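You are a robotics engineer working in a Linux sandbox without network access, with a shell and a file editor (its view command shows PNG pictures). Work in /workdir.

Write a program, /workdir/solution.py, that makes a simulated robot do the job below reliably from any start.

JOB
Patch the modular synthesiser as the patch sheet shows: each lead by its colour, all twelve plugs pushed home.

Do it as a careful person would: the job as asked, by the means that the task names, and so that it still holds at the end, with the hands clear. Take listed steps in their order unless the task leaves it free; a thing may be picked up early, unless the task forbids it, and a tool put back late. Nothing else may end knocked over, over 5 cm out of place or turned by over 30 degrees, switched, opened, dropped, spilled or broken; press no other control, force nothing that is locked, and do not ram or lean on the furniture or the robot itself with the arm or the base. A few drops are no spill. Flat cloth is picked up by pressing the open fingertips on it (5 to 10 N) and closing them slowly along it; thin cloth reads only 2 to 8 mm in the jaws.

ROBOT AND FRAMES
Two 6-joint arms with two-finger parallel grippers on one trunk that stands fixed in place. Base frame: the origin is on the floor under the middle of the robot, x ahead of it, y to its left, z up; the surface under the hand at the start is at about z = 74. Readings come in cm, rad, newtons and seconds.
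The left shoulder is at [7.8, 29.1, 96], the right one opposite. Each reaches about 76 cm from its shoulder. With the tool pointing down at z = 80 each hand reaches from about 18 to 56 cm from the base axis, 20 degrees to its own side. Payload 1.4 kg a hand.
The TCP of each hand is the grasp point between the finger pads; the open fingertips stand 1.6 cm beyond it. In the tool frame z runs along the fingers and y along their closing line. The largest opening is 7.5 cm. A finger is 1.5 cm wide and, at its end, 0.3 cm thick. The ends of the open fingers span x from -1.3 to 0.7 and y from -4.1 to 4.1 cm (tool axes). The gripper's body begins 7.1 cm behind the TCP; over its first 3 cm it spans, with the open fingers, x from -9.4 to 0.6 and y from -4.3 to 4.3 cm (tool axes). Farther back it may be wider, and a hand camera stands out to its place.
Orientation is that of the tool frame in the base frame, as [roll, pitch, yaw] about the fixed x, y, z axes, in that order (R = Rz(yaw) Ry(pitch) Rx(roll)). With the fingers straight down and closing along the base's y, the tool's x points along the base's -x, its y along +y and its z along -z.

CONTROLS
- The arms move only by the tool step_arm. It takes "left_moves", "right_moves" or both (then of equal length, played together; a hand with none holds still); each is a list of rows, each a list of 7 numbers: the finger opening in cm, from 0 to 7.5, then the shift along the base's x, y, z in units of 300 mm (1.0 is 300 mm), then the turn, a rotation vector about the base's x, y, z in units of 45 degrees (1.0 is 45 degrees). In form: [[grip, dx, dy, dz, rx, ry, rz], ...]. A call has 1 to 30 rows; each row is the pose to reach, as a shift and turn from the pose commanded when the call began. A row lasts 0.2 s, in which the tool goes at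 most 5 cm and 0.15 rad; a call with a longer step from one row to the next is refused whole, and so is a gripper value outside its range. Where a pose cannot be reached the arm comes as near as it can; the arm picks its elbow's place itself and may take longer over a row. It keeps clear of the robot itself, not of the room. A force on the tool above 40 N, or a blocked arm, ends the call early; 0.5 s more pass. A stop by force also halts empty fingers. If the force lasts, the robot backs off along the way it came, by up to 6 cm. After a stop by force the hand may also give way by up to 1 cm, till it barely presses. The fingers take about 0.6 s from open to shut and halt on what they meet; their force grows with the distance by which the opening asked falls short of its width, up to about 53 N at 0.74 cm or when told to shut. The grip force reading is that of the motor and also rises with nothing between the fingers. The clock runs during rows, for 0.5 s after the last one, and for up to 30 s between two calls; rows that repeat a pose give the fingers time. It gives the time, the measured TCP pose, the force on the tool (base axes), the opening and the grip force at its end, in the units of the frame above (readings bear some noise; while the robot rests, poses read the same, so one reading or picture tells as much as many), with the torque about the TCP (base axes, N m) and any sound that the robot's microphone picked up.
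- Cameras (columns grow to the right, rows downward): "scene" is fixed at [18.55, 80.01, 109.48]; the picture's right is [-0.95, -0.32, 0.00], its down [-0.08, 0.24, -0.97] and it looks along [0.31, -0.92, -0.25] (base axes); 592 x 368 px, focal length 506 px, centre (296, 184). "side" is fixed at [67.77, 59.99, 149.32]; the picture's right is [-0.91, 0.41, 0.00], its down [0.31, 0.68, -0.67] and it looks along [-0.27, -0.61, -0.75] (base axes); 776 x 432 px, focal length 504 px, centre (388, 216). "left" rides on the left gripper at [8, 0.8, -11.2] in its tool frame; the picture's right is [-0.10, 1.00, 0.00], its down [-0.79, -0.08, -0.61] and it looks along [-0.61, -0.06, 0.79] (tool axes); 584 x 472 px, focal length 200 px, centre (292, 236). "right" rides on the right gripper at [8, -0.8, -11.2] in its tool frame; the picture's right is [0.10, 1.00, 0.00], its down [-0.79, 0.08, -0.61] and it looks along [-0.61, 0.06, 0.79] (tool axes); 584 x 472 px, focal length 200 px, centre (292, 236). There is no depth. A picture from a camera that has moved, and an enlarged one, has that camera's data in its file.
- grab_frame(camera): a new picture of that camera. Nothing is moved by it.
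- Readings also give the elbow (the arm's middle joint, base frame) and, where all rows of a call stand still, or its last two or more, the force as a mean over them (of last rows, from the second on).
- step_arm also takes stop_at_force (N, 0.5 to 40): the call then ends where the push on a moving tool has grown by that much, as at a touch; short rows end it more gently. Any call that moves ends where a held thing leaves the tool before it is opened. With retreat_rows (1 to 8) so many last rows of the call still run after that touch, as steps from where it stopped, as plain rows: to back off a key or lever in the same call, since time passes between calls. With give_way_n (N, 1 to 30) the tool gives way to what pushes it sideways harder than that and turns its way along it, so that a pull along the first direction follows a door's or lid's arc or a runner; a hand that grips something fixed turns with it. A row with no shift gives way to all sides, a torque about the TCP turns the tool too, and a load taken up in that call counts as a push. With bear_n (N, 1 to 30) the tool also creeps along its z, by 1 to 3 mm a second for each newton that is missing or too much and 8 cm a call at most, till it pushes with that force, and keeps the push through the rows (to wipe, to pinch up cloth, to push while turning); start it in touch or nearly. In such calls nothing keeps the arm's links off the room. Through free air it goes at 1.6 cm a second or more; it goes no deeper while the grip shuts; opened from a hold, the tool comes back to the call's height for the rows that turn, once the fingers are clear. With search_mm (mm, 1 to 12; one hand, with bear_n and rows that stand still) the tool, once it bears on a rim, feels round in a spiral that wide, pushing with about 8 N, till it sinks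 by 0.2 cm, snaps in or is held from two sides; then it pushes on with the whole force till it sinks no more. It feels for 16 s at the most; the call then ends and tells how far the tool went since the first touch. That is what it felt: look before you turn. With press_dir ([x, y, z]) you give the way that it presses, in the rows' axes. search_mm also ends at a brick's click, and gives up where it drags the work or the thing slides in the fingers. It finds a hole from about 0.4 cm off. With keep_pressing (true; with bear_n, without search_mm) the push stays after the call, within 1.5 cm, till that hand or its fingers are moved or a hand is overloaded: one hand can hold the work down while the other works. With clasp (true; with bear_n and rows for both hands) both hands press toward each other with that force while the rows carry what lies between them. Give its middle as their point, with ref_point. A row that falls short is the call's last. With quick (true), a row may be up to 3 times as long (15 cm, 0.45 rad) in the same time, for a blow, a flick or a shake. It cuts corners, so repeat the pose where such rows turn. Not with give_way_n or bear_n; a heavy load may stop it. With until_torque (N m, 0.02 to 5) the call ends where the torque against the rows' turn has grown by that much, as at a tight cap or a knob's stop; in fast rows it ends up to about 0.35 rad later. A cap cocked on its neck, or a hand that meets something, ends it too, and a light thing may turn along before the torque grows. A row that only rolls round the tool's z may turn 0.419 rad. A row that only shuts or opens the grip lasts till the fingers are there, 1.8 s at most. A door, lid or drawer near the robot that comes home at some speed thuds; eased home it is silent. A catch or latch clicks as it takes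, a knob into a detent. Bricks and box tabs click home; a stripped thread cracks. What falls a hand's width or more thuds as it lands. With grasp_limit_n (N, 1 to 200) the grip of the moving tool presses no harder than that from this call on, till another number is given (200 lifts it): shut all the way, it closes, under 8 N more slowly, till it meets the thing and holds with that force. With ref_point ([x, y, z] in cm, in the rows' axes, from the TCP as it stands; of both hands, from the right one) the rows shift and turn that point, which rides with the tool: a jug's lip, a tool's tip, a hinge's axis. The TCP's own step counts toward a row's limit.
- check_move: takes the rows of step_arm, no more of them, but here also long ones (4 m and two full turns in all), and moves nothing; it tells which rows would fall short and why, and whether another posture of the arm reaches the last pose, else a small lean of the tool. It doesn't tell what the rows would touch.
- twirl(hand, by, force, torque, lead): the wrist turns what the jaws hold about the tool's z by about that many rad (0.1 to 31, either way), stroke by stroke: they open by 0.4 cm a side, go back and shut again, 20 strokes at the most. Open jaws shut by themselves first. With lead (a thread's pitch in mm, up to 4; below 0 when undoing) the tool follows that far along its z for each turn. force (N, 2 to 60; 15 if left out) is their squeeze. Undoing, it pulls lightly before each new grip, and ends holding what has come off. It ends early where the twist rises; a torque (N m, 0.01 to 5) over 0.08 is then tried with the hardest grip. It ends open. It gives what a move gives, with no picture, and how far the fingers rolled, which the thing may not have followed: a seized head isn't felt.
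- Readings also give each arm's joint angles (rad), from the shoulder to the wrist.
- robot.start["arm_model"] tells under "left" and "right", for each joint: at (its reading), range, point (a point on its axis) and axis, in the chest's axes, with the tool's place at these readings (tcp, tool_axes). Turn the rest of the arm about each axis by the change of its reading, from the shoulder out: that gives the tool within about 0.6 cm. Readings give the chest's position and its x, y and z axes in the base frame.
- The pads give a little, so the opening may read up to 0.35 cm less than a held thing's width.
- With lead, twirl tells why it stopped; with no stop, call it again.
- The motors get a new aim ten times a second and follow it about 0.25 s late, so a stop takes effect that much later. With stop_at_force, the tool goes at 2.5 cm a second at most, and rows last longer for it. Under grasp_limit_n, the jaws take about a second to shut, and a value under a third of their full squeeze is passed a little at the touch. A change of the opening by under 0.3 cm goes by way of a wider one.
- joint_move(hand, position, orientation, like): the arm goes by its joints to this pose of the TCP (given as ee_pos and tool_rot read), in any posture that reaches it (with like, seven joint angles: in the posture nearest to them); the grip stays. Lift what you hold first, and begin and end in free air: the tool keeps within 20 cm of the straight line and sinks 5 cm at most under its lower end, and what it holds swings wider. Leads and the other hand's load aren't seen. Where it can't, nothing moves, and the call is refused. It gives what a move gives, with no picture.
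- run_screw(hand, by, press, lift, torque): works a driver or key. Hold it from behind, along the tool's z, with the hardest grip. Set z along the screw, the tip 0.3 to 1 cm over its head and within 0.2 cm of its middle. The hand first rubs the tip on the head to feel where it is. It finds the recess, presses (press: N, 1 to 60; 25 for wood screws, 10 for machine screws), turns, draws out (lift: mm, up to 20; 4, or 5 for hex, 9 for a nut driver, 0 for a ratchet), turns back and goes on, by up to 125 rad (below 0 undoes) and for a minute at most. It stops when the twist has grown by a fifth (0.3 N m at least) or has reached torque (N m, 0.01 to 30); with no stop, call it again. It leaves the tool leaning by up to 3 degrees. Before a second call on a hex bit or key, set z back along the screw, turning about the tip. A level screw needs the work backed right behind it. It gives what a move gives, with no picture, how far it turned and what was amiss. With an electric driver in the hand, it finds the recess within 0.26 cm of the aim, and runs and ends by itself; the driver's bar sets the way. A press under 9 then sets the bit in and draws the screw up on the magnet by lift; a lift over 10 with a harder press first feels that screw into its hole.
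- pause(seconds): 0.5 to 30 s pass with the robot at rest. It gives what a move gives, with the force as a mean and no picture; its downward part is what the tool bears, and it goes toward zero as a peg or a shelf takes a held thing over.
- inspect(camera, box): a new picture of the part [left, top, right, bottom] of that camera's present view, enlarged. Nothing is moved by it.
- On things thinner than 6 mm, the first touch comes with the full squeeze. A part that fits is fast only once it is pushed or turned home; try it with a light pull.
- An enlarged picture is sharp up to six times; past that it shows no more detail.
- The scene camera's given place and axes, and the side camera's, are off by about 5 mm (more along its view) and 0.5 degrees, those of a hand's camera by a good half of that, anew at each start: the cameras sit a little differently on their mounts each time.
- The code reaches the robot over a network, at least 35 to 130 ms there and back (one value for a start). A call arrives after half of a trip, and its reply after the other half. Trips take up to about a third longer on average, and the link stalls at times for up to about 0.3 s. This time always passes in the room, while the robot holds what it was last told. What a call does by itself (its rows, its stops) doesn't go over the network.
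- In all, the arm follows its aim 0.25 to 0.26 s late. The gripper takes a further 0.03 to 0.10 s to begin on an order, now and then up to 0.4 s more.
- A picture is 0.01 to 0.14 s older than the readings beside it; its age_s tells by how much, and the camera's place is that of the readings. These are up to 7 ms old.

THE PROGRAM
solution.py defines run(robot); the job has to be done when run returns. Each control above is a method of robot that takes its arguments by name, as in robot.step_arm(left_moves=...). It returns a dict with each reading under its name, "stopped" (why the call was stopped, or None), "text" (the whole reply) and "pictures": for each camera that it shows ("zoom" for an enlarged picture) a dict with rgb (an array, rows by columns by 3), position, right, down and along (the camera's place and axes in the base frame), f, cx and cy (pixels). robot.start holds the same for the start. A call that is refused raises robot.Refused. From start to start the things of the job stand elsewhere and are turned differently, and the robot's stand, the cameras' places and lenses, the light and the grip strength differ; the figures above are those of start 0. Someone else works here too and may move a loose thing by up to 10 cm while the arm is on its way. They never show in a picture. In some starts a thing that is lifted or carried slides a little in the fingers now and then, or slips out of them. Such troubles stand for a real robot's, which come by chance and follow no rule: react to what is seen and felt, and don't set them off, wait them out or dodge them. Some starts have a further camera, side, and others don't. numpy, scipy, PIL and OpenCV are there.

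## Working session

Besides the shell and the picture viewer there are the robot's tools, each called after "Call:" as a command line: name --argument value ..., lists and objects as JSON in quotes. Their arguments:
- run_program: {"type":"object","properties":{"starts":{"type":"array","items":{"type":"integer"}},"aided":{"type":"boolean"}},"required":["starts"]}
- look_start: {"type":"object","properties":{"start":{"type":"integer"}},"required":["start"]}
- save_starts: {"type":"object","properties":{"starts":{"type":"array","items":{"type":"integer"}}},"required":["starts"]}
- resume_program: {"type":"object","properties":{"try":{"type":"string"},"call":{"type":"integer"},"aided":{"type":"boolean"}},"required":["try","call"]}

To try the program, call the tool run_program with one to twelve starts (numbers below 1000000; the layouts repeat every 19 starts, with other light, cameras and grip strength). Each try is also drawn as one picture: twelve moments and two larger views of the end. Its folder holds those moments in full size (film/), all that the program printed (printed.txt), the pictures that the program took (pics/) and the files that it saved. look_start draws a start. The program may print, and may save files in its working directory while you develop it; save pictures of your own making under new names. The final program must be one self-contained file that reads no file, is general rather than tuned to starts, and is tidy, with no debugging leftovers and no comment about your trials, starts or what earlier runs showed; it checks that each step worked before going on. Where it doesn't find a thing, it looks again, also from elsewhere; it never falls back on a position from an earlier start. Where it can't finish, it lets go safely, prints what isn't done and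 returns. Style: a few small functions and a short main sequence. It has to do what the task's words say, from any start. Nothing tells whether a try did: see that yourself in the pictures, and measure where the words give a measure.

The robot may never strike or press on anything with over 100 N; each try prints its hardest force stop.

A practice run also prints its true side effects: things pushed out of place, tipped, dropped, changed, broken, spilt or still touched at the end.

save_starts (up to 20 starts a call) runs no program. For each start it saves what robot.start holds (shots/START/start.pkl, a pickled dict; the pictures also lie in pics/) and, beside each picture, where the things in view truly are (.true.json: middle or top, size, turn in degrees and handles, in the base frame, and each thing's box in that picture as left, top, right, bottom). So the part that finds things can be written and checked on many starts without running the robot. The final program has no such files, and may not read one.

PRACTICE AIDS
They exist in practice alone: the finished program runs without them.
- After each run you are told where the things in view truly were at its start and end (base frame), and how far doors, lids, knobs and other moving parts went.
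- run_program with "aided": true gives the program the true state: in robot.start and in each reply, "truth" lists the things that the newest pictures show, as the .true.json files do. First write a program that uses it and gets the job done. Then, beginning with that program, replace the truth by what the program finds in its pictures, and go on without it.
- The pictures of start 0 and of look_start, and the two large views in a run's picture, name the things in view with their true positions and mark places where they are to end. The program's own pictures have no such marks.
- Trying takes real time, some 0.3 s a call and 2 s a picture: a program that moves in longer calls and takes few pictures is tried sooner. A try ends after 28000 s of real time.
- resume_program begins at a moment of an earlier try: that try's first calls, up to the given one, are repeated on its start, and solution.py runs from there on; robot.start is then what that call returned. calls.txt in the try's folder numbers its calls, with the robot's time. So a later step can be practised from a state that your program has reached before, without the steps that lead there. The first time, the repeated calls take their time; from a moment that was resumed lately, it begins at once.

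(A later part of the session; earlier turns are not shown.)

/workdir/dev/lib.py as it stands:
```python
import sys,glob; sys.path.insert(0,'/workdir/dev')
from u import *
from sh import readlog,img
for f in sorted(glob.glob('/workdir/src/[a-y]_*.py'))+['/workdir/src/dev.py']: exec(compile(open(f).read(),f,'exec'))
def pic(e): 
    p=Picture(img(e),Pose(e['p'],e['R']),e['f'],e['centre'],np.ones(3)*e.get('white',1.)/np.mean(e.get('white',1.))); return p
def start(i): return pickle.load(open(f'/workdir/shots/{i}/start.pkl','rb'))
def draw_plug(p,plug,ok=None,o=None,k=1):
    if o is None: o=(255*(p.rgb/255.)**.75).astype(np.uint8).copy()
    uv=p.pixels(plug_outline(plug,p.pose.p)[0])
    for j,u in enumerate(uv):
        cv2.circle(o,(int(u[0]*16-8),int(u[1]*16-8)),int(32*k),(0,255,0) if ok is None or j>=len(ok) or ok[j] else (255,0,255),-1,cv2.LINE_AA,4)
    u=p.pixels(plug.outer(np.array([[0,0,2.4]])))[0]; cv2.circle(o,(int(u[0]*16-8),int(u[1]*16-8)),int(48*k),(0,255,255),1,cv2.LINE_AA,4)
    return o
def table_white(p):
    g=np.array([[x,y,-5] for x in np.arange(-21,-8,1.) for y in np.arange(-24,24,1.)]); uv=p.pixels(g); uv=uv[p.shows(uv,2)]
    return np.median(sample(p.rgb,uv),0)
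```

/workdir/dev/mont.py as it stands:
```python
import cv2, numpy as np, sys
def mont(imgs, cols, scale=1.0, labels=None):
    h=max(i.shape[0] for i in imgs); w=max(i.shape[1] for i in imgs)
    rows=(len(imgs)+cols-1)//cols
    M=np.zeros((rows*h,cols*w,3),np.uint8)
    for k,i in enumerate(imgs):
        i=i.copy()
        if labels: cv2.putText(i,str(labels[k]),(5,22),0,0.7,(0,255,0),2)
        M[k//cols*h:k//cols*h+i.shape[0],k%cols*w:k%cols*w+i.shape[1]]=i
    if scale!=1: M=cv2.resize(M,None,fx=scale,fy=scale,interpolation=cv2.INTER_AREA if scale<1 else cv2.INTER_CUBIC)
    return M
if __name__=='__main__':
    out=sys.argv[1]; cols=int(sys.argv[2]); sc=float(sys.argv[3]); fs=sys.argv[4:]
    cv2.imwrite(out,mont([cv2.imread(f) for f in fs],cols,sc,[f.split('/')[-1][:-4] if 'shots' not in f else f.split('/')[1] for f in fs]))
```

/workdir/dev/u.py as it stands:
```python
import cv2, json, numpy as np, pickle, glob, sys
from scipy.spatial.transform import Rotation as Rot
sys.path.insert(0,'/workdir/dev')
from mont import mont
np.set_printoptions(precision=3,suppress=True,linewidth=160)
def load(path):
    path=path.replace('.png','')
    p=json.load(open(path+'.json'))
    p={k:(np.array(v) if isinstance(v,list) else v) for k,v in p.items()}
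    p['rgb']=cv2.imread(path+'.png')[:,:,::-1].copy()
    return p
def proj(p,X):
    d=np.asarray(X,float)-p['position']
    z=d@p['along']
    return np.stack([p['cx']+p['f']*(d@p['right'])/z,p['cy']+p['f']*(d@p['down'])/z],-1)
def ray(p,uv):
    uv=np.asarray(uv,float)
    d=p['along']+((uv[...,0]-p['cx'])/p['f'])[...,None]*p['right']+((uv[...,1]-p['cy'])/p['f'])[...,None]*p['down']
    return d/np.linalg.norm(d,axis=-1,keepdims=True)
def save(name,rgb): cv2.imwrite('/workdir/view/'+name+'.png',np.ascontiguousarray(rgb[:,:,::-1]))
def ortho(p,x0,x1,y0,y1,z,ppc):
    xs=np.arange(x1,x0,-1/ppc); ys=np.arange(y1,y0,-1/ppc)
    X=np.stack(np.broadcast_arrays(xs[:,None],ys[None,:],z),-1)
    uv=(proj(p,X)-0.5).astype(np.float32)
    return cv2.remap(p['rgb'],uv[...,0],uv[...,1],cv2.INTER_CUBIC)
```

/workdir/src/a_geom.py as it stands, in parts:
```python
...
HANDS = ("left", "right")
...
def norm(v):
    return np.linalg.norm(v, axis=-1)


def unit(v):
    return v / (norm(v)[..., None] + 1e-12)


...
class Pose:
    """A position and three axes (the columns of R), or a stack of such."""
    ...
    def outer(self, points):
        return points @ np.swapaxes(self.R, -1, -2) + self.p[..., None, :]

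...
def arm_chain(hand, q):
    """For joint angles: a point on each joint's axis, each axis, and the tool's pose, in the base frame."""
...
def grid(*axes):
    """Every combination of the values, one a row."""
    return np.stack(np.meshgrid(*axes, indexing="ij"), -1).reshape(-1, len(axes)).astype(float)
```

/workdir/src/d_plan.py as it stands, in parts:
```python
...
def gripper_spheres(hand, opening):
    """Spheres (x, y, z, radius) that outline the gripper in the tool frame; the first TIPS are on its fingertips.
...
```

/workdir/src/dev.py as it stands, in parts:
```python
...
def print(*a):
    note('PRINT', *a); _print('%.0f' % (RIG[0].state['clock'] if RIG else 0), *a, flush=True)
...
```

```bash
cd /workdir && cat src/dev.py; cat dev/b.sh dev/x.py dev/q.sh dev/sh.py dev/ed.py; cat dev/e9.py; ls runs | tail -20; ls runs/014_start24; cat runs/014_start24/notes.txt; tail -3 runs/014_start21/notes.txt
```

```text
import pickle, time as _time
np.set_printoptions(precision=2, suppress=True, linewidth=190)
LOG = [0]; RIG = []; TRUTH = {}; WATCH = True; LIMIT = 2000; T0 = _time.time()
def note(*a):
    with open('notes.txt', 'a') as f: _print('%6.1f' % (RIG[0].state['clock'] if RIG else 0), *a, file=f)
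_print = print
def print(*a):
    note('PRINT', *a); _print('%.0f' % (RIG[0].state['clock'] if RIG else 0), *a, flush=True)
def dump(d):
    with open('log.pkl', 'ab') as f: pickle.dump(d, f)
def tapped(reply):
    TRUTH['now'] = reply.get('truth') or []
    if 'heard' in reply: note('HEARD in picture', reply['heard'])
    return reply
def keep(cam, picture):
    if not RIG: return
    rig = RIG[0]; n = LOG[0]; LOG[0] += 1
    d = dict(kind='pic', n=n, cam=cam, tag=TRUTH.pop('tag', ''), rgb=cv2.imencode('.png', picture.rgb)[1], p=picture.pose.p, R=picture.pose.R, f=picture.f, centre=picture.centre, white=picture.white, truth=TRUTH.get('now'), clock=rig.state['clock'], seated=dict(rig.seated))
    for arm in rig.arms:
        if arm.hand == cam or (arm is rig.busy and cam not in HANDS):
            if rig.synth: d.update(hand=arm.hand, tool=(arm.pose().p, arm.pose().R), read=(arm.reading().p, arm.reading().R), opening=arm.opening, errors=arm.errors.copy(), doubt=arm.doubt.copy())
    if rig.synth: d.update(synth=(rig.synth.p, rig.synth.R))
    dump(d); note('pic', n, cam, d['tag'], 'real %d' % (_time.time() - T0))
def relog(picture, tag):
    if RIG: dump(dict(kind='re', n=LOG[0] - 1, tag=tag, p=picture.pose.p, R=picture.pose.R, white=picture.white))
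    if tag == 'UNLOCATED': note(tag)
def fitlog(picture, colour, guess, prior, fit):
    plug = fit.plug
    if RIG: dump(dict(kind='fit', n=LOG[0] - 1, f=picture.f, colour=colour, guess=(guess.p, guess.R), prior=prior, plug=(plug.p, plug.R), cov=fit.covariance, ok=fit.fitting > .4))
    note('  fit' if prior is not None else '  best', colour, '%.1f %.1f' % (fit.fitting[:6].sum(), fit.fitting.sum()), plug.p, plug.R[:, 2])
def watch(rig, at, radius, tag=''):
    if not WATCH or not rig.fixed: return
    TRUTH['tag'] = tag
    cam, v = rig.fixed
    if 'side' in rig.robot.start['pictures'] and radius > 5:
        cam = 'side'; v = Picture.of(rig.robot.start['pictures'][cam]); v.pose = rig.synth.inverse() @ v.pose
    rig.photograph(cam, v, np.array(at, float), radius)
def report(rig, colour, tag, plug):
    T = [(rig.synth.inner(np.array([t['centre']]))[0], t.get('tilt')) for t in TRUTH.get('now') or [] if t['name'] == colour + ' plug']
    t = min(T, key=lambda t: norm(t[0] - plug.p), default=None)
    note(tag, colour, plug.p, plug.R[:, 2], *(('| err', plug.p - t[0], 'tilt %.0f/%s' % (np.degrees(np.arccos(min(1, abs(plug.R[2, 2])))), t[1])) if t else ()))
def played(arm, n):
    s = arm.rig.state
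    if s['clock'] > LIMIT: raise SystemExit
    if s['stopped']: note('STOP', s['stopped'][:150])
    if 'heard' in s: note('HEARD', s['heard'])
    off = (arm.aim - arm.joints()) / SLACK
    if abs(off).max() > 2.5: note('  lag', off.round(1), s[arm.hand + '_ft_force'])
    dump(dict(kind='move', clock=s['clock'], hand=arm.hand, n=n, aim=arm.aim, q=arm.joints(), F=s[arm.hand + '_ft_force'], width=arm.width(), text=s['text'][:300] if s['stopped'] else ''))
#!/bin/bash
# build an experiment: library + dev helpers + experiment
cd /workdir; cat src/[a-y]_*.py src/dev.py "$@" > solution.py; python3 -m py_compile solution.py
LIMIT = 900
#!/bin/bash
# q.sh RUN [from to] : short notes
V="-e starts -e panel -e pic.[0-9] -e .fit. -e best -e settle -e survey -e rest -e HEARD -e DIRECT -e SYNTH $V" W=${W:-120} bash dev/p.sh "$@" | awk '/ choice /{if (c++) next} !/ choice /{c=0} {print}' | sed -e 's/  */ /g' -e 's/\[ /[/g' -e 's/ \]/]/g' -e 's/the arm was blocked.*/blocked/' -e 's/stopped in row//'
#!/usr/bin/env python3
# sh.py run [idx...|tag]  montage of logged pictures, with fits drawn
import sys; sys.path.insert(0,'/workdir/dev')
from u import *
def readall(run):
    L=[]
    with open(sorted(glob.glob(f'/workdir/runs/{run}/log.pkl') or glob.glob(f'/workdir/runs/{run}*/log.pkl'))[-1],'rb') as f:
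        while True:
            try: L.append(pickle.load(f))
            except (EOFError,pickle.UnpicklingError): break
    return L
def readlog(run):
    P=[]
    for e in readall(run):
        k=e.get('kind','pic')
        if k=='pic': e['fits']=[]; P.append(e)
        elif k=='re': P[e['n']].update(tag=e['tag'] or P[e['n']]['tag'],p0=P[e['n']]['p'],R0=P[e['n']]['R'],p=e['p'],R=e['R'],white=e['white'])
        elif k=='fit':
            n=e['n']
            while P[n]['f']!=e['f']: n-=1
            P[n]['fits'].append(e)
    return P
def img(e): return cv2.imdecode(e['rgb'],1)
if __name__=='__main__':
    __name__='x'; exec(open('/workdir/dev/lib.py').read())
    L=readlog(sys.argv[1]); idx=[]
    for a in sys.argv[2:]:
        if not a[0].isdigit(): idx+=[i for i,e in enumerate(L) if e['tag']==a]
        elif '-' in a: x,y=a.split('-'); idx+=range(int(x),min(len(L),int(y)+1))
        else: idx.append(int(a))
    idx=sorted(idx) or range(len(L)); n=len(idx); cols=min(n,2 if n==4 else 3 if n<=6 else 4 if n<=12 else 5 if n<=20 else 6 if n<=30 else 8)
    ims=[]
    for i in idx:
        p=pic(L[i]); o=(255*(p.rgb/255.)**.75).astype(np.uint8).copy()
        for f in L[i]['fits'][-1:] if len({f['colour'] for f in L[i]['fits']})==1 and len(L[i]['fits'])<4 else L[i]['fits']: draw_plug(p,Pose(*f['plug']),f['ok'],o,1 if n<7 else 1.5)
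        ims.append(cv2.resize(o,None,fx=584/o.shape[1],fy=584/o.shape[1],interpolation=cv2.INTER_AREA))
    save('a',mont(ims,cols,min(1,1700/584/cols),[f"{i} {L[i]['tag']} {L[i]['clock']:.0f}s" for i in idx]))
def edit(path, *pairs):
    path='/workdir/src/'+path if '/' not in path else path
    s=open(path).read()
    for a,b in pairs:
        if isinstance(a,tuple):
            i=s.index(a[0]); j=s.index(a[1],i+1) if a[1] else len(s); s=s[:i]+b+s[j:]
        else:
            assert a in s,(path,a); s=s.replace(a,b)
    open(path,'w').write(s)
LIMIT = 340
VAR = dict(A=dict(reach=0, sway=0, count=1, tries=5, jitter=.15), B=dict(reach=.45, sway=0, count=8, tries=4, jitter=.12),
           C=dict(sway=.45, tries=3), D=dict(sway=.8, tries=3))
def run(robot):
    rig = Rig(robot); RIG.append(rig)
    h = int(abs(robot.start['left_ee_pos'][0]) * 100 + abs(robot.start['right_ee_pos'][1]) * 100)
    rng = np.random.default_rng(h)
    for arm in rig.arms: park(arm)
    find_synth(rig)
    colour = ('red', 'purple', 'blue')[h % 3]
    for _ in range(3):
        if not rig.jacks_of(colour): attempt(plug_in, rig, colour, colour)
    grip = None
    for _ in range(5):
        try:
            grip, jack = pick_up(rig, colour)
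            if jack: break
            lay_down(grip, colour)
        except Trouble as t:
            print(t); rig.failures += 1; let_go(rig, colour)
    arm = grip.arm
    for trial in range(99):
        if trial % 3 == 0: home = hover_over(grip, colour, jack)
        tool = home @ grip.held.inverse(); ahead = unit(tool.R[:, 2] * [1, 1, 0])
        art = rng.normal(0, .18) * ahead + rng.normal(0, .08) * np.cross(Z, ahead)
        v = 'ABCD'[(trial + h) % 4]; t0 = rig.state['clock']
        dump(dict(kind='trial', v=v, art=art, colour=colour, jack=jack, clock=t0))
        ok = enter(arm, home.shifted(art), **VAR[v])
        note('TRIAL', v, ok, art, '%.1f' % (rig.state['clock'] - t0), pin_offset(arm, home))
        dump(dict(kind='done', ok=ok, clock=rig.state['clock']))
        if rig.state['clock'] > LIMIT - 35 and ok:
            push_home(arm, tool, 20); note('FINAL', pin_offset(arm, home)); leave_plug(arm); return
        here = replace(tool, p=arm.pose().p)
        arm.steer([arm.pushing_aim(here.shifted(2 * Z), -1)], 2, 1)
        if pin_offset(arm, home)[2] < 1.5:
            note('STUCK', pin_offset(arm, home))
            for f in (-4, -9, -16):
                if pin_offset(arm, home)[2] < 1.5: arm.steer([arm.pushing_aim(here.shifted(1 * Z), f)], 2, 1)
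            arm.steer([arm.joints_for(tool.shifted(3 * Z))], 3, 1)
            home = hover_over(grip, colour, jack)
        arm.move(tool.shifted(2.6 * Z + rng.normal(0, .3, 3) * [1, 1, 0]))
012_start3
012_start5
012_start7
012_start9
013_start0
013_start3
013_start5
013_start7
014_start21
014_start22
014_start23
014_start24
014_start25
014_start27
014_start28
014_start29
014_start30
014_start32
014_start34
014_start38
calls.txt
film
film.png
log.pkl
notes.txt
pics
printed.txt
solution.py
   3.0    short [ -9.02  10.21 -13.97   8.22 -13.51  -4.29] slack [ 4.4 12.9  8.4  5.4  7.4  5.9]
   6.0    short [  3.85   5.53 -13.22   3.09   1.06   2.2 ] slack [ 4.42 12.9   8.4   6.46  8.16  6.17]
   6.0 pic 0 scene  real 9
   6.0 panel 39 420 11 210 doubt 6.2 [ 1.11 -0.49 -1.58] [ 1.52 -1.67 -0.26]
   6.0 pic 1 scene  real 11
   6.0 panel 45 420 7 213 doubt 6.2 [ -1.07  -0.89 -11.49] [11.93  1.8  -4.07]
   6.0 pic 2 scene  real 13
   6.0 panel 29 420 6 236 doubt 6.3 [-0.75 -0.3  -2.48] [ 1.22  2.85 -0.48]
   6.0 pic 3 side  real 18
   6.0 panel 36 498 18 215 doubt 8.0 [ 1.04  1.26 -1.33] [-0.85 -3.39 -1.47]
   6.0 pic 4 side  real 20
   6.0 panel 28 500 10 204 doubt 7.9 [0.03 2.11 0.96] [ 3.23 -0.13 -0.23]
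   6.0 pic 5 side  real 23
   6.0 panel 40 499 16 228 doubt 8.0 [-0.35  1.94 -1.22] [0.9  0.63 1.79]
 312.8   rest [  4.34  -5.91  -2.41 -12.26  19.21   2.21]
 313.6   lag [-0.4 -1.6  0.5 -2.3  3.7  0.1] [0.4, -0.2, -1.6]
 313.6    short [  4.06  -6.54  -1.26 -16.65  19.93   3.91] slack [ 5.71 15.62  5.95  2.45 10.63  2.6 ]
```

```bash
cd /workdir && ls runs/014_start24/pics runs/014_start24/film; cat runs/014_start24/printed.txt | head -30; python3 dev/sh.py 014_start24; grep -o "real [0-9]*" runs/014_start21/notes.txt | tail -1; grep -o "real [0-9]*" runs/014_start38/notes.txt | tail -1; ls -la --time-style=full-iso runs/014_start*/notes.txt
```

```text
runs/014_start24/film:
00_0s.png
01_0s.png
02_6s.png
03_6s.png
04_6s.png
05_6s.png
06_6s.png
07_6s.png
08_6s.png
09_6s.png
10_11s.png
11_11s.png

runs/014_start24/pics:
000_left.json
000_left.png
000_right.json
000_right.png
000_scene.json
000_scene.png
000_side.json
000_side.png
004_scene.json
004_scene.png
005_zoom.json
005_zoom.png
006_zoom.json
006_zoom.png
007_zoom.json
007_zoom.png
008_side.json
008_side.png
009_zoom.json
009_zoom.png
010_zoom.json
010_zoom.png
011_zoom.json
011_zoom.png
Traceback (most recent call last):
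  File "solution.py", line 1527, in run
    if not rig.jacks_of(colour): attempt(plug_in, rig, colour, colour)
                                 ~~~~~~~^^^^^^^^^^^^^^^^^^^^^^^^^^^^^^
  File "solution.py", line 1417, in attempt
    step(rig, *arguments)
    ~~~~^^^^^^^^^^^^^^^^^
  File "solution.py", line 1394, in plug_in
    grip, jack = pick_up(rig, colour)
                 ~~~~~~~^^^^^^^^^^^^^
  File "solution.py", line 1231, in pick_up
    plugs = find_loose_plugs(rig, colour)
  File "solution.py", line 1131, in find_loose_plugs
    arm, picture = survey(rig, targets, eye, rig.arms)
                   ~~~~~~^^^^^^^^^^^^^^^^^^^^^^^^^^^^^
  File "solution.py", line 1080, in survey
    views = [(arm, *plan_view(arm, targets, eye)) for arm in arms]
                    ~~~~~~~~~^^^^^^^^^^^^^^^^^^^
  File "solution.py", line 862, in plan_view
    toward = arm.rig.synth.outer(eye[None])[0] - SHOULDERS[arm.hand]
             ^^^^^^^^^^^^^^^^^^^
AttributeError: 'NoneType' object has no attribute 'outer'
real 496
real 405
-rw-r--r-- 1 agent agent 34176 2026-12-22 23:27:15.923380252 +0000 runs/014_start21/notes.txt
-rw-r--r-- 1 agent agent 30092 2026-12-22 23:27:07.657978874 +0000 runs/014_start22/notes.txt
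-rw-r--r-- 1 agent agent 10088 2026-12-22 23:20:40.401005369 +0000 runs/014_start23/notes.txt
-rw-r--r-- 1 agent agent   823 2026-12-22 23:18:58.861009929 +0000 runs/014_start24/notes.txt
-rw-r--r-- 1 agent agent 34497 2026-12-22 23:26:40.330898115 +0000 runs/014_start25/notes.txt
-rw-r--r-- 1 agent agent 10586 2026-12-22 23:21:20.908477269 +0000 runs/014_start27/notes.txt
-rw-r--r-- 1 agent agent 31009 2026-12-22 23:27:21.604987351 +0000 runs/014_start28/notes.txt
-rw-r--r-- 1 agent agent 12612 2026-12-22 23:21:56.427249518 +0000 runs/014_start29/notes.txt
-rw-r--r-- 1 agent agent 31160 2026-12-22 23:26:42.408989111 +0000 runs/014_start30/notes.txt
-rw-r--r-- 1 agent agent 33489 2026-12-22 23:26:55.312988532 +0000 runs/014_start32/notes.txt
-rw-r--r-- 1 agent agent 32899 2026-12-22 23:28:50.570663907 +0000 runs/014_start34/notes.txt
-rw-r--r-- 1 agent agent 28644 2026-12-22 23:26:16.674997831 +0000 runs/014_start38/notes.txt
```

View /workdir/view/a.png

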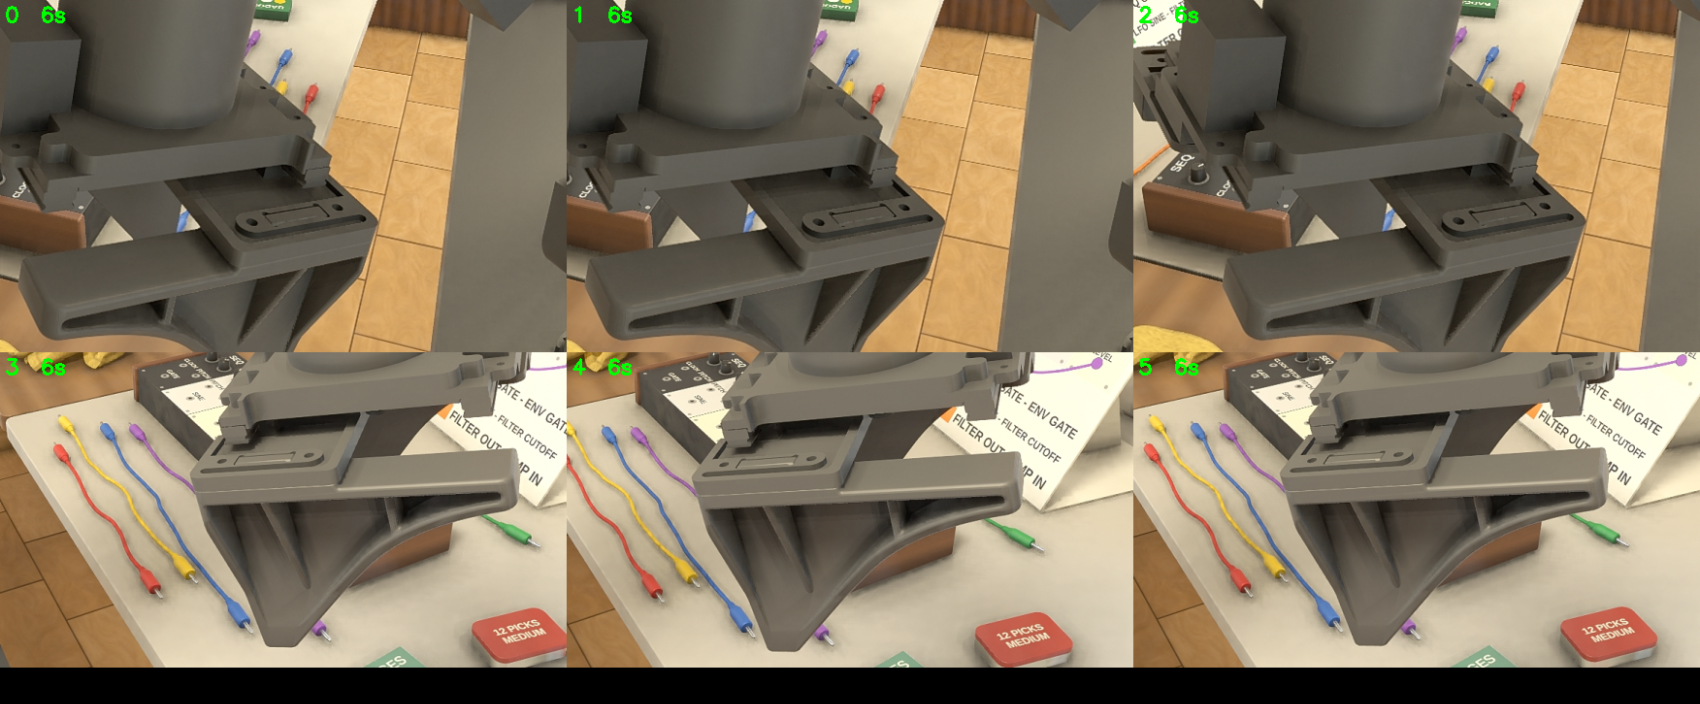

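```bash
cd /workdir && ls shots | wc -l; cat dev/lib.py | head -40; cat dev/u.py | head -60; python3 - <<'E'
import json,glob,numpy as np
np.set_printoptions(precision=1,suppress=True)
rows=[]
for d in sorted(glob.glob('shots/*'))+sorted(glob.glob('runs/014_*')):
    s=''
    for cam in('scene','side'):
        f=glob.glob(d+f'/pics/000_{cam}.json') or glob.glob(d+f'/pics/*{cam}.json')
        if f:
            j=json.load(open(f[0])); s+=f" {cam} {np.array(j['position'])} f{j['f']:.0f}"
    print(d[-12:],s)
E
```

```text
19
import sys,glob; sys.path.insert(0,'/workdir/dev')
from u import *
from sh import readlog,img
for f in sorted(glob.glob('/workdir/src/[a-y]_*.py'))+['/workdir/src/dev.py']: exec(compile(open(f).read(),f,'exec'))
def pic(e): 
    p=Picture(img(e),Pose(e['p'],e['R']),e['f'],e['centre'],np.ones(3)*e.get('white',1.)/np.mean(e.get('white',1.))); return p
def start(i): return pickle.load(open(f'/workdir/shots/{i}/start.pkl','rb'))
def draw_plug(p,plug,ok=None,o=None,k=1):
    if o is None: o=(255*(p.rgb/255.)**.75).astype(np.uint8).copy()
    uv=p.pixels(plug_outline(plug,p.pose.p)[0])
    for j,u in enumerate(uv):
        cv2.circle(o,(int(u[0]*16-8),int(u[1]*16-8)),int(32*k),(0,255,0) if ok is None or j>=len(ok) or ok[j] else (255,0,255),-1,cv2.LINE_AA,4)
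    u=p.pixels(plug.outer(np.array([[0,0,2.4]])))[0]; cv2.circle(o,(int(u[0]*16-8),int(u[1]*16-8)),int(48*k),(0,255,255),1,cv2.LINE_AA,4)
    return o
def table_white(p):
    g=np.array([[x,y,-5] for x in np.arange(-21,-8,1.) for y in np.arange(-24,24,1.)]); uv=p.pixels(g); uv=uv[p.shows(uv,2)]
    return np.median(sample(p.rgb,uv),0)
import cv2, json, numpy as np, pickle, glob, sys
from scipy.spatial.transform import Rotation as Rot
sys.path.insert(0,'/workdir/dev')
from mont import mont
np.set_printoptions(precision=3,suppress=True,linewidth=160)
def load(path):
    path=path.replace('.png','')
    p=json.load(open(path+'.json'))
    p={k:(np.array(v) if isinstance(v,list) else v) for k,v in p.items()}
    p['rgb']=cv2.imread(path+'.png')[:,:,::-1].copy()
    return p
def proj(p,X):
    d=np.asarray(X,float)-p['position']
    z=d@p['along']
    return np.stack([p['cx']+p['f']*(d@p['right'])/z,p['cy']+p['f']*(d@p['down'])/z],-1)
def ray(p,uv):
    uv=np.asarray(uv,float)
    d=p['along']+((uv[...,0]-p['cx'])/p['f'])[...,None]*p['right']+((uv[...,1]-p['cy'])/p['f'])[...,None]*p['down']
    return d/np.linalg.norm(d,axis=-1,keepdims=True)
def save(name,rgb): cv2.imwrite('/workdir/view/'+name+'.png',np.ascontiguousarray(rgb[:,:,::-1]))
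def ortho(p,x0,x1,y0,y1,z,ppc):
    xs=np.arange(x1,x0,-1/ppc); ys=np.arange(y1,y0,-1/ppc)
    X=np.stack(np.broadcast_arrays(xs[:,None],ys[None,:],z),-1)
    uv=(proj(p,X)-0.5).astype(np.float32)
    return cv2.remap(p['rgb'],uv[...,0],uv[...,1],cv2.INTER_CUBIC)
shots/0  scene [ 18.6  80.  109.5] f506 side [ 67.8  60.  149.3] f504
shots/1  scene [ 21.8 -85.  116.4] f504 side [ 64.1  66.9 140. ] f551
shots/10  scene [ 79.3 -73.8 153.2] f506 side [  1.4  74.4 122.3] f594
shots/11  scene [ 46.9 -99.5 113.3] f463 side [ 52.7   1.8 179.1] f594
shots/12  scene [ 19.9 -79.9 123.8] f502 side [ 33.3  77.8 123.8] f594
shots/13  scene [-29.7  78.9 111.3] f506 side [ 46.7  -4.6 186.7] f594
shots/14  scene [ 43.3 -84.5 114.2] f502 side [ 11.7  72.5 115.1] f578
shots/15  scene [ 25.6 -81.7 127.6] f465 side [ 21.1  30.4 180. ] f594
shots/16  scene [-20.3  82.7 125.9] f506 side [ 41.8 -22.4 218.6] f594
shots/17  scene [ 13.7 -86.6 111. ] f476 side [ 22.2  29.8 178.2] f594
shots/18  scene [ 29.9 -77.  106.4] f506 side [ 36.1  32.8 175. ] f594
shots/2  scene [ 84.3 -33.2 126.6] f506 side [ 52.9   3.8 173.3] f594
shots/3  scene [ 37.9  72.7 115.3] f471 side [ 22.6 -82.2 137.3] f594
shots/4  scene [ 32.8 -80.8 117.4] f506 side [ 66.8 -13.  172.7] f399
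shots/5  scene [ 30.   79.6 107.1] f506 side [ 20.6 -74.7 136.8] f579
shots/6  scene [  9.6 -86.6 113.8] f506 side [ 46.2   2.  177.2] f594
shots/7  scene [ 66.  -48.4 112.2] f506 side [ 40.1   4.2 174.5] f587
shots/8  scene [ 10.4 -81.9 112.1] f506 side [ 60.8  28.9 220.3] f594
shots/9  scene [ 31.5 -83.2 114.7] f493 side [ 16.6  32.  180.8] f579
/014_start21  scene [ 84.8 -34.4 123.3] f506 side [ 47.    9.9 175.9] f594
/014_start22  scene [ 27.3 -83.1 113. ] f467 side [ 75.4  61.8 154.5] f594
/014_start23  scene [ 28.2 -80.6 116.4] f506 side [ 22.9  70.9 141.4] f571
/014_start24  scene [ 18.5  71.  126. ] f501 side [  7.8 -75.2 126.1] f594
/014_start25  scene [  8.3 -87.  110. ] f506 side [ 34.   54.6 146.5] f594
/014_start27  scene [ -8.4 -71.6 114.3] f506 side [ 14.3  44.4 214.1] f594
/014_start28  scene [  6.3 -75.6 118.7] f486 side [ 76.2  91.9 118.7] f594
/014_start29  scene [ 28.1  85.5 114.7] f499 side [ 27.2 -29.6 185.3] f594
/014_start30  scene [ 16.9 -86.6 126.3] f485 side [ 15.7  22.4 183.7] f550
/014_start32  scene [ 45.8 -55.1 119. ] f506 side [ 29.1  -3.5 172.5] f594
/014_start34  scene [ 29.8 -88.2 107.8] f472 side [ 15.7  28.2 179.1] f590
/014_start38  scene [ 34.9  76.3 130. ] f495 side [ 78.7 -84.  130. ] f594
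```

```bash
cd /workdir && cat > dev/t60.py <<'E'
__name__='x'; exec(open('/workdir/dev/lib.py').read())
import json
cams=[]
for d in sorted(glob.glob('shots/*'))+sorted(glob.glob('runs/01[2-4]_*')):
    lay=int(d.split('/')[-1].split('start')[-1])%19
    T=[t for f in glob.glob(f'shots/{lay}/pics/*.true.json') for t in (lambda j: j if isinstance(j,list) else j.get('things',[]))(json.load(open(f))) if 'synth' in t['name'].lower()]
    if not T: print('no synth',d); continue
    c=np.array(T[0].get('centre') or T[0].get('middle') or T[0].get('top'))
    for cam in('scene','side'):
        f=glob.glob(d+f'/pics/000_{cam}.json')
        if f: cams.append((d,cam,np.array(json.load(open(f[0]))['position']),c,lay))
def body(hand,q):
    pts,ax,tool=arm_chain(hand,q)
    links=np.vstack([np.linspace(a,b,8) for a,b in zip(pts[1:4],pts[2:5])])
    S=gripper_spheres(hand,2.2)
    return np.vstack([links,tool.outer(S[:,:3])]),np.r_[[5.5]*len(links),S[:,3]+1]
def clear(q,eye,c,lay):
    ang=0
    u=np.array([-c[1],c[0],0]) if lay in(2,7,13,16) else Y
    u=unit(u); tg=np.array([[c[0],c[1],80]])+np.outer([-20,-10,0,10,20],u)
    m=[]
    for hand in HANDS:
        P,r=body(hand,q*[1 if hand=='left' else -1,1,1,1,1,1])
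        for t in tg:
            d=t-eye; s=np.clip((P-eye)@d/(d@d),0,1); m.append((norm(P-eye-s[:,None]*d)-r).min())
    return min(m)
for q in ([.8,0,1.55,1.35,0,0],[.8,-.2,1.0,.9,0,0],[.8,-.4,1.2,1.2,0,0],[.6,-.4,1.2,1.0,0,0],[.8,-.5,1.3,.9,0,0],[.5,-.6,1.3,1.2,0,0],[.8,-.3,0.9,1.3,0,0],[.3,-.6,1.2,1.2,0,0]):
    q=np.array(q); t=arm_chain('left',q)[2]
    for name in('scene','side'):
        v=np.array([clear(q,e,c,l) for d,cam,e,c,l in cams if cam==name])
        print(q,t.p,name,np.sort(v)[:9])
E
python3 dev/t60.py
```

```text
0 no synth shots/0
0 no synth shots/1
0 no synth shots/10
0 no synth shots/11
0 no synth shots/12
0 no synth shots/13
0 no synth shots/14
0 no synth shots/15
0 no synth shots/16
0 no synth shots/17
0 no synth shots/18
0 no synth shots/2
0 no synth shots/3
0 no synth shots/4
0 no synth shots/5
0 no synth shots/6
0 no synth shots/7
0 no synth shots/8
0 no synth shots/9
0 no synth runs/012_start0
0 no synth runs/012_start2
0 no synth runs/012_start3
0 no synth runs/012_start5
0 no synth runs/012_start7
0 no synth runs/012_start9
0 no synth runs/013_start0
0 no synth runs/013_start3
0 no synth runs/013_start5
0 no synth runs/013_start7
0 no synth runs/014_start21
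0 no synth runs/014_start22
0 no synth runs/014_start23
0 no synth runs/014_start24
0 no synth runs/014_start25
0 no synth runs/014_start27
0 no synth runs/014_start28
0 no synth runs/014_start29
0 no synth runs/014_start30
0 no synth runs/014_start32
0 no synth runs/014_start34
0 no synth runs/014_start38
0 [0.8  0.   1.55 1.35 0.   0.  ] [ 25.4   49.98 104.52] scene []
0 [0.8  0.   1.55 1.35 0.   0.  ] [ 25.4   49.98 104.52] side []
0 [ 0.8 -0.2  1.   0.9  0.   0. ] [ 29.28  53.97 135.79] scene []
0 [ 0.8 -0.2  1.   0.9  0.   0. ] [ 29.28  53.97 135.79] side []
0 [ 0.8 -0.4  1.2  1.2  0.   0. ] [ 23.51  48.03 127.69] scene []
0 [ 0.8 -0.4  1.2  1.2  0.   0. ] [ 23.51  48.03 127.69] side []
0 [ 0.6 -0.4  1.2  1.   0.   0. ] [ 28.71  45.54 131.95] scene []
0 [ 0.6 -0.4  1.2  1.   0.   0. ] [ 28.71  45.54 131.95] side []
0 [ 0.8 -0.5  1.3  0.9  0.   0. ] [ 24.11  48.65 133.08] scene []
0 [ 0.8 -0.5  1.3  0.9  0.   0. ] [ 24.11  48.65 133.08] side []
0 [ 0.5 -0.6  1.3  1.2  0.   0. ] [ 23.2   39.4  128.46] scene []
0 [ 0.5 -0.6  1.3  1.2  0.   0. ] [ 23.2   39.4  128.46] side []
0 [ 0.8 -0.3  0.9  1.3  0.   0. ] [ 23.   47.5 132.9] scene []
0 [ 0.8 -0.3  0.9  1.3  0.   0. ] [ 23.   47.5 132.9] side []
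0 [ 0.3 -0.6  1.2  1.2  0.   0. ] [ 23.56  35.43 131.65] scene []
0 [ 0.3 -0.6  1.2  1.2  0.   0. ] [ 23.56  35.43 131.65] side []
```

```bash
cd /workdir && ls shots/0 shots/0/pics; python3 -c "
import json,glob
j=json.load(open(glob.glob('shots/0/pics/*scene.true.json')[0]))
print(type(j)); L=j if isinstance(j,list) else j[list(j)[0]]
for t in L[:60]: print(t['name'], end='; ')
print(L[0])"; head -30 dev/mock.py
```

```text
shots/0:
pics
start.pkl

shots/0/pics:
000_left.json
000_left.png
000_left.true.json
000_right.json
000_right.png
000_right.true.json
000_scene.json
000_scene.png
000_scene.true.json
000_side.json
000_side.png
000_side.true.json
<class 'dict'>
# smoke test: perfect arms, vision replaced by a toy world.  mock.py [extra.py] layouts...
exec(open('/workdir/dev/t10.py').read().split("if __name__")[0])
import copy,traceback,os
os.chdir('/workdir')
for a in sys.argv[1:]:
    if a.endswith('.py'): exec(compile(open(a).read(),a,'exec'))
def dump(d): pass
def keep(*a): pass
def note(*a):
    if '-v' in sys.argv and not any(k in str(a[0]) for k in ('short','settle','fit','best','way','panel','starts','rest')): _print('%6.1f'%RIG[0].state['clock'],*a)
WATCH=False
class Mock:
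    class Refused(Exception): pass
    def __init__(s,i):
        s.i=i; s.start=start(i); s.st={k:v for k,v in s.start.items() if k!='pictures'}; s.st['text']=''; s.st['stopped']=None
        s.P={h:Pose(np.array(s.st[h+'_ee_pos']),Rotation.from_euler('xyz',s.st[h+'_tool_rot']).as_matrix()) for h in HANDS}; s.low=9
    def grab_frame(s,camera): return dict(pictures={camera:s.start['pictures'][camera]})
    def inspect(s,camera,box):
        p=dict(s.start['pictures'][camera]); l,t,r,b=box; W=p['rgb'].shape[1]; k=W/(r-l)
        assert 0<=l<r<=W and 0<=t<b<=p['rgb'].shape[0],box
        p.update(rgb=cv2.resize(p['rgb'][t:b,l:r],None,fx=k,fy=k,interpolation=cv2.INTER_CUBIC),f=p['f']*k,cx=(p['cx']-l)*k,cy=(p['cy']-t)*k)
        return dict(pictures=dict(zoom=p))
    def step_arm(s,left_moves=None,right_moves=None,**o):
        h,M=('left',left_moves) if left_moves else ('right',right_moves); M=np.array(M); assert len(M)<=30
        P0=s.P[h]; last=P0; rig=RIG[0]; stack=[f.name for f in traceback.extract_stack()]; worst=0,None
        for m in M:
            P=P0.twisted(np.r_[m[4:]*np.pi/4,m[1:4]*30]); t=last.twist_to(P); last=P
            if norm(t[:3])>.15 or norm(t[3:])>5: _print('ROW TOO LONG',t,stack[-5:]); raise s.Refused('row')
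            if rig.synth and rig.busy and not {'enter','push_home','leave_plug'}&set(stack):
                T=rig.synth.inverse()@PTraceback (most recent call last):
  File "<string>", line 5, in <module>
    for t in L[:60]: print(t['name'], end='; ')
             ~^^^^^
TypeError: 'float' object is not subscriptable
```

```bash
cd /workdir && head -20 dev/t10.py; python3 -c "
import json,glob
j=json.load(open(glob.glob('shots/0/pics/*scene.true.json')[0]))
print(list(j))
for t in j['things'] if 'things' in j else j[list(j)[-1]]: print(t['name'], end='; ')
"
```

```text
exec(open('/workdir/dev/lib.py').read())
import time
S=pickle.load(open('dev/synths.pkl','rb'))
class Rb: pass
def mkrig(i):
    r=Rb(); r.start=start(i); rig=Rig(r); rig.synth=Pose(S[i][0],S[i][1])
    for a in rig.arms: a.errors[3]=.05
    return rig
def plugs(i,rig):
    st=rig.robot.start; T={}
    for cam in st['pictures']:
        for t in json.load(open(f'shots/{i}/pics/000_{cam}.true.json'))['things']:
            if 'plug' in t['name']: T[(t['name'][:-5],tuple(t['centre']))]=t['yaw']
    out={}
    for (n,c),yaw in T.items(): out.setdefault(n,[]).append(rig.synth.inner(np.array([c]))[0])
    for cam in st['pictures']:
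        for t in json.load(open(f'shots/{i}/pics/000_{cam}.true.json'))['things']:
            if t['name'] in('orange patch lead','green patch lead'):
                a,b=rig.synth.inner(np.unique(np.array(t['corners']),axis=0)); out[t['name'].split()[0]]=[a+2.2*unit(a-b),b+2.2*unit(b-a)]
    return {n:[pointing(a,a-b) for a,b in (v,v[::-1])] for n,v in out.items() if len(v)==2}
['time_s', 'things']
red patch lead; red plug; red plug; yellow patch lead; yellow plug; yellow plug; blue patch lead; blue plug; blue plug; green patch lead; green plug; green plug; purple patch lead; purple plug; purple plug; orange patch lead; 
```

```bash
cd /workdir && python3 - <<'E'
s=open('dev/t60.py').read()
a=s.index("    T=[t for f"); b=s.index("    for cam in('scene','side'):")
s=s[:a]+"    c=pickle.load(open('dev/synths.pkl','rb'))[lay]\n"+s[b:]
a=s.index("    ang=0"); b=s.index("    m=[]")
s=s[:a]+"    tg=Pose(c[0],c[1]).outer(grid([-4,4],[-20,-10,0,10,20],[1]))\n"+s[b:]
open('dev/t60.py','w').write(s)
E
python3 dev/t60.py | cut -c1-150
```

```text
0 [0.8  0.   1.55 1.35 0.   0.  ] [ 25.4   49.98 104.52] scene [-3.21 -0.74 -0.6  -0.51 -0.46 -0.35  0.61  0.8   2.05]
0 [0.8  0.   1.55 1.35 0.   0.  ] [ 25.4   49.98 104.52] side [-5.   -5.   -5.   -2.53 -1.54 -1.54 -1.54 -1.08 -0.82]
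0 [ 0.8 -0.2  1.   0.9  0.   0. ] [ 29.28  53.97 135.79] scene [ 5.56 12.16 13.24 13.54 15.25 17.08 17.23 17.36 17.84]
0 [ 0.8 -0.2  1.   0.9  0.   0. ] [ 29.28  53.97 135.79] side [ 2.49  4.43  7.85  7.85  7.85 10.45 10.45 10.45 10.59]
0 [ 0.8 -0.4  1.2  1.2  0.   0. ] [ 23.51  48.03 127.69] scene [ 5.56  8.96 13.24 13.82 14.69 14.74 16.37 16.81 17.08]
0 [ 0.8 -0.4  1.2  1.2  0.   0. ] [ 23.51  48.03 127.69] side [ 2.55  4.42  4.42  4.42  8.27  8.27  8.27  9.04 11.28]
0 [ 0.6 -0.4  1.2  1.   0.   0. ] [ 28.71  45.54 131.95] scene [ 5.49 13.36 13.68 14.52 16.74 16.96 17.42 17.73 17.74]
0 [ 0.6 -0.4  1.2  1.   0.   0. ] [ 28.71  45.54 131.95] side [ 3.69  5.66  8.36  8.36  8.36  9.99  9.99 11.22 11.4 ]
0 [ 0.8 -0.5  1.3  0.9  0.   0. ] [ 24.11  48.65 133.08] scene [ 5.56 13.24 13.76 13.82 17.08 17.38 17.84 18.4  18.45]
0 [ 0.8 -0.5  1.3  0.9  0.   0. ] [ 24.11  48.65 133.08] side [ 4.05  7.91  7.91  7.91  9.91 11.37 11.58 11.58 11.58]
0 [ 0.5 -0.6  1.3  1.2  0.   0. ] [ 23.2   39.4  128.46] scene [ 5.48 13.44 13.64 13.77 16.92 17.47 17.71 18.29 19.51]
0 [ 0.5 -0.6  1.3  1.2  0.   0. ] [ 23.2   39.4  128.46] side [ 7.04  9.67  9.67  9.67  9.79  9.79 11.17 11.39 11.62]
0 [ 0.8 -0.3  0.9  1.3  0.   0. ] [ 23.   47.5 132.9] scene [ 5.56 13.24 13.82 13.92 17.08 17.38 17.84 18.45 19.13]
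0 [ 0.8 -0.3  0.9  1.3  0.   0. ] [ 23.   47.5 132.9] side [ 5.18  8.59  8.59  8.59 10.47 10.94 11.62 11.62 12.41]
0 [ 0.3 -0.6  1.2  1.2  0.   0. ] [ 23.56  35.43 131.65] scene [ 5.53 13.6  13.67 16.92 17.62 17.72 18.29 18.54 19.62]
0 [ 0.3 -0.6  1.2  1.2  0.   0. ] [ 23.56  35.43 131.65] side [ 7.89  7.89  8.95 10.24 10.24 10.24 10.56 10.74 10.98]
```

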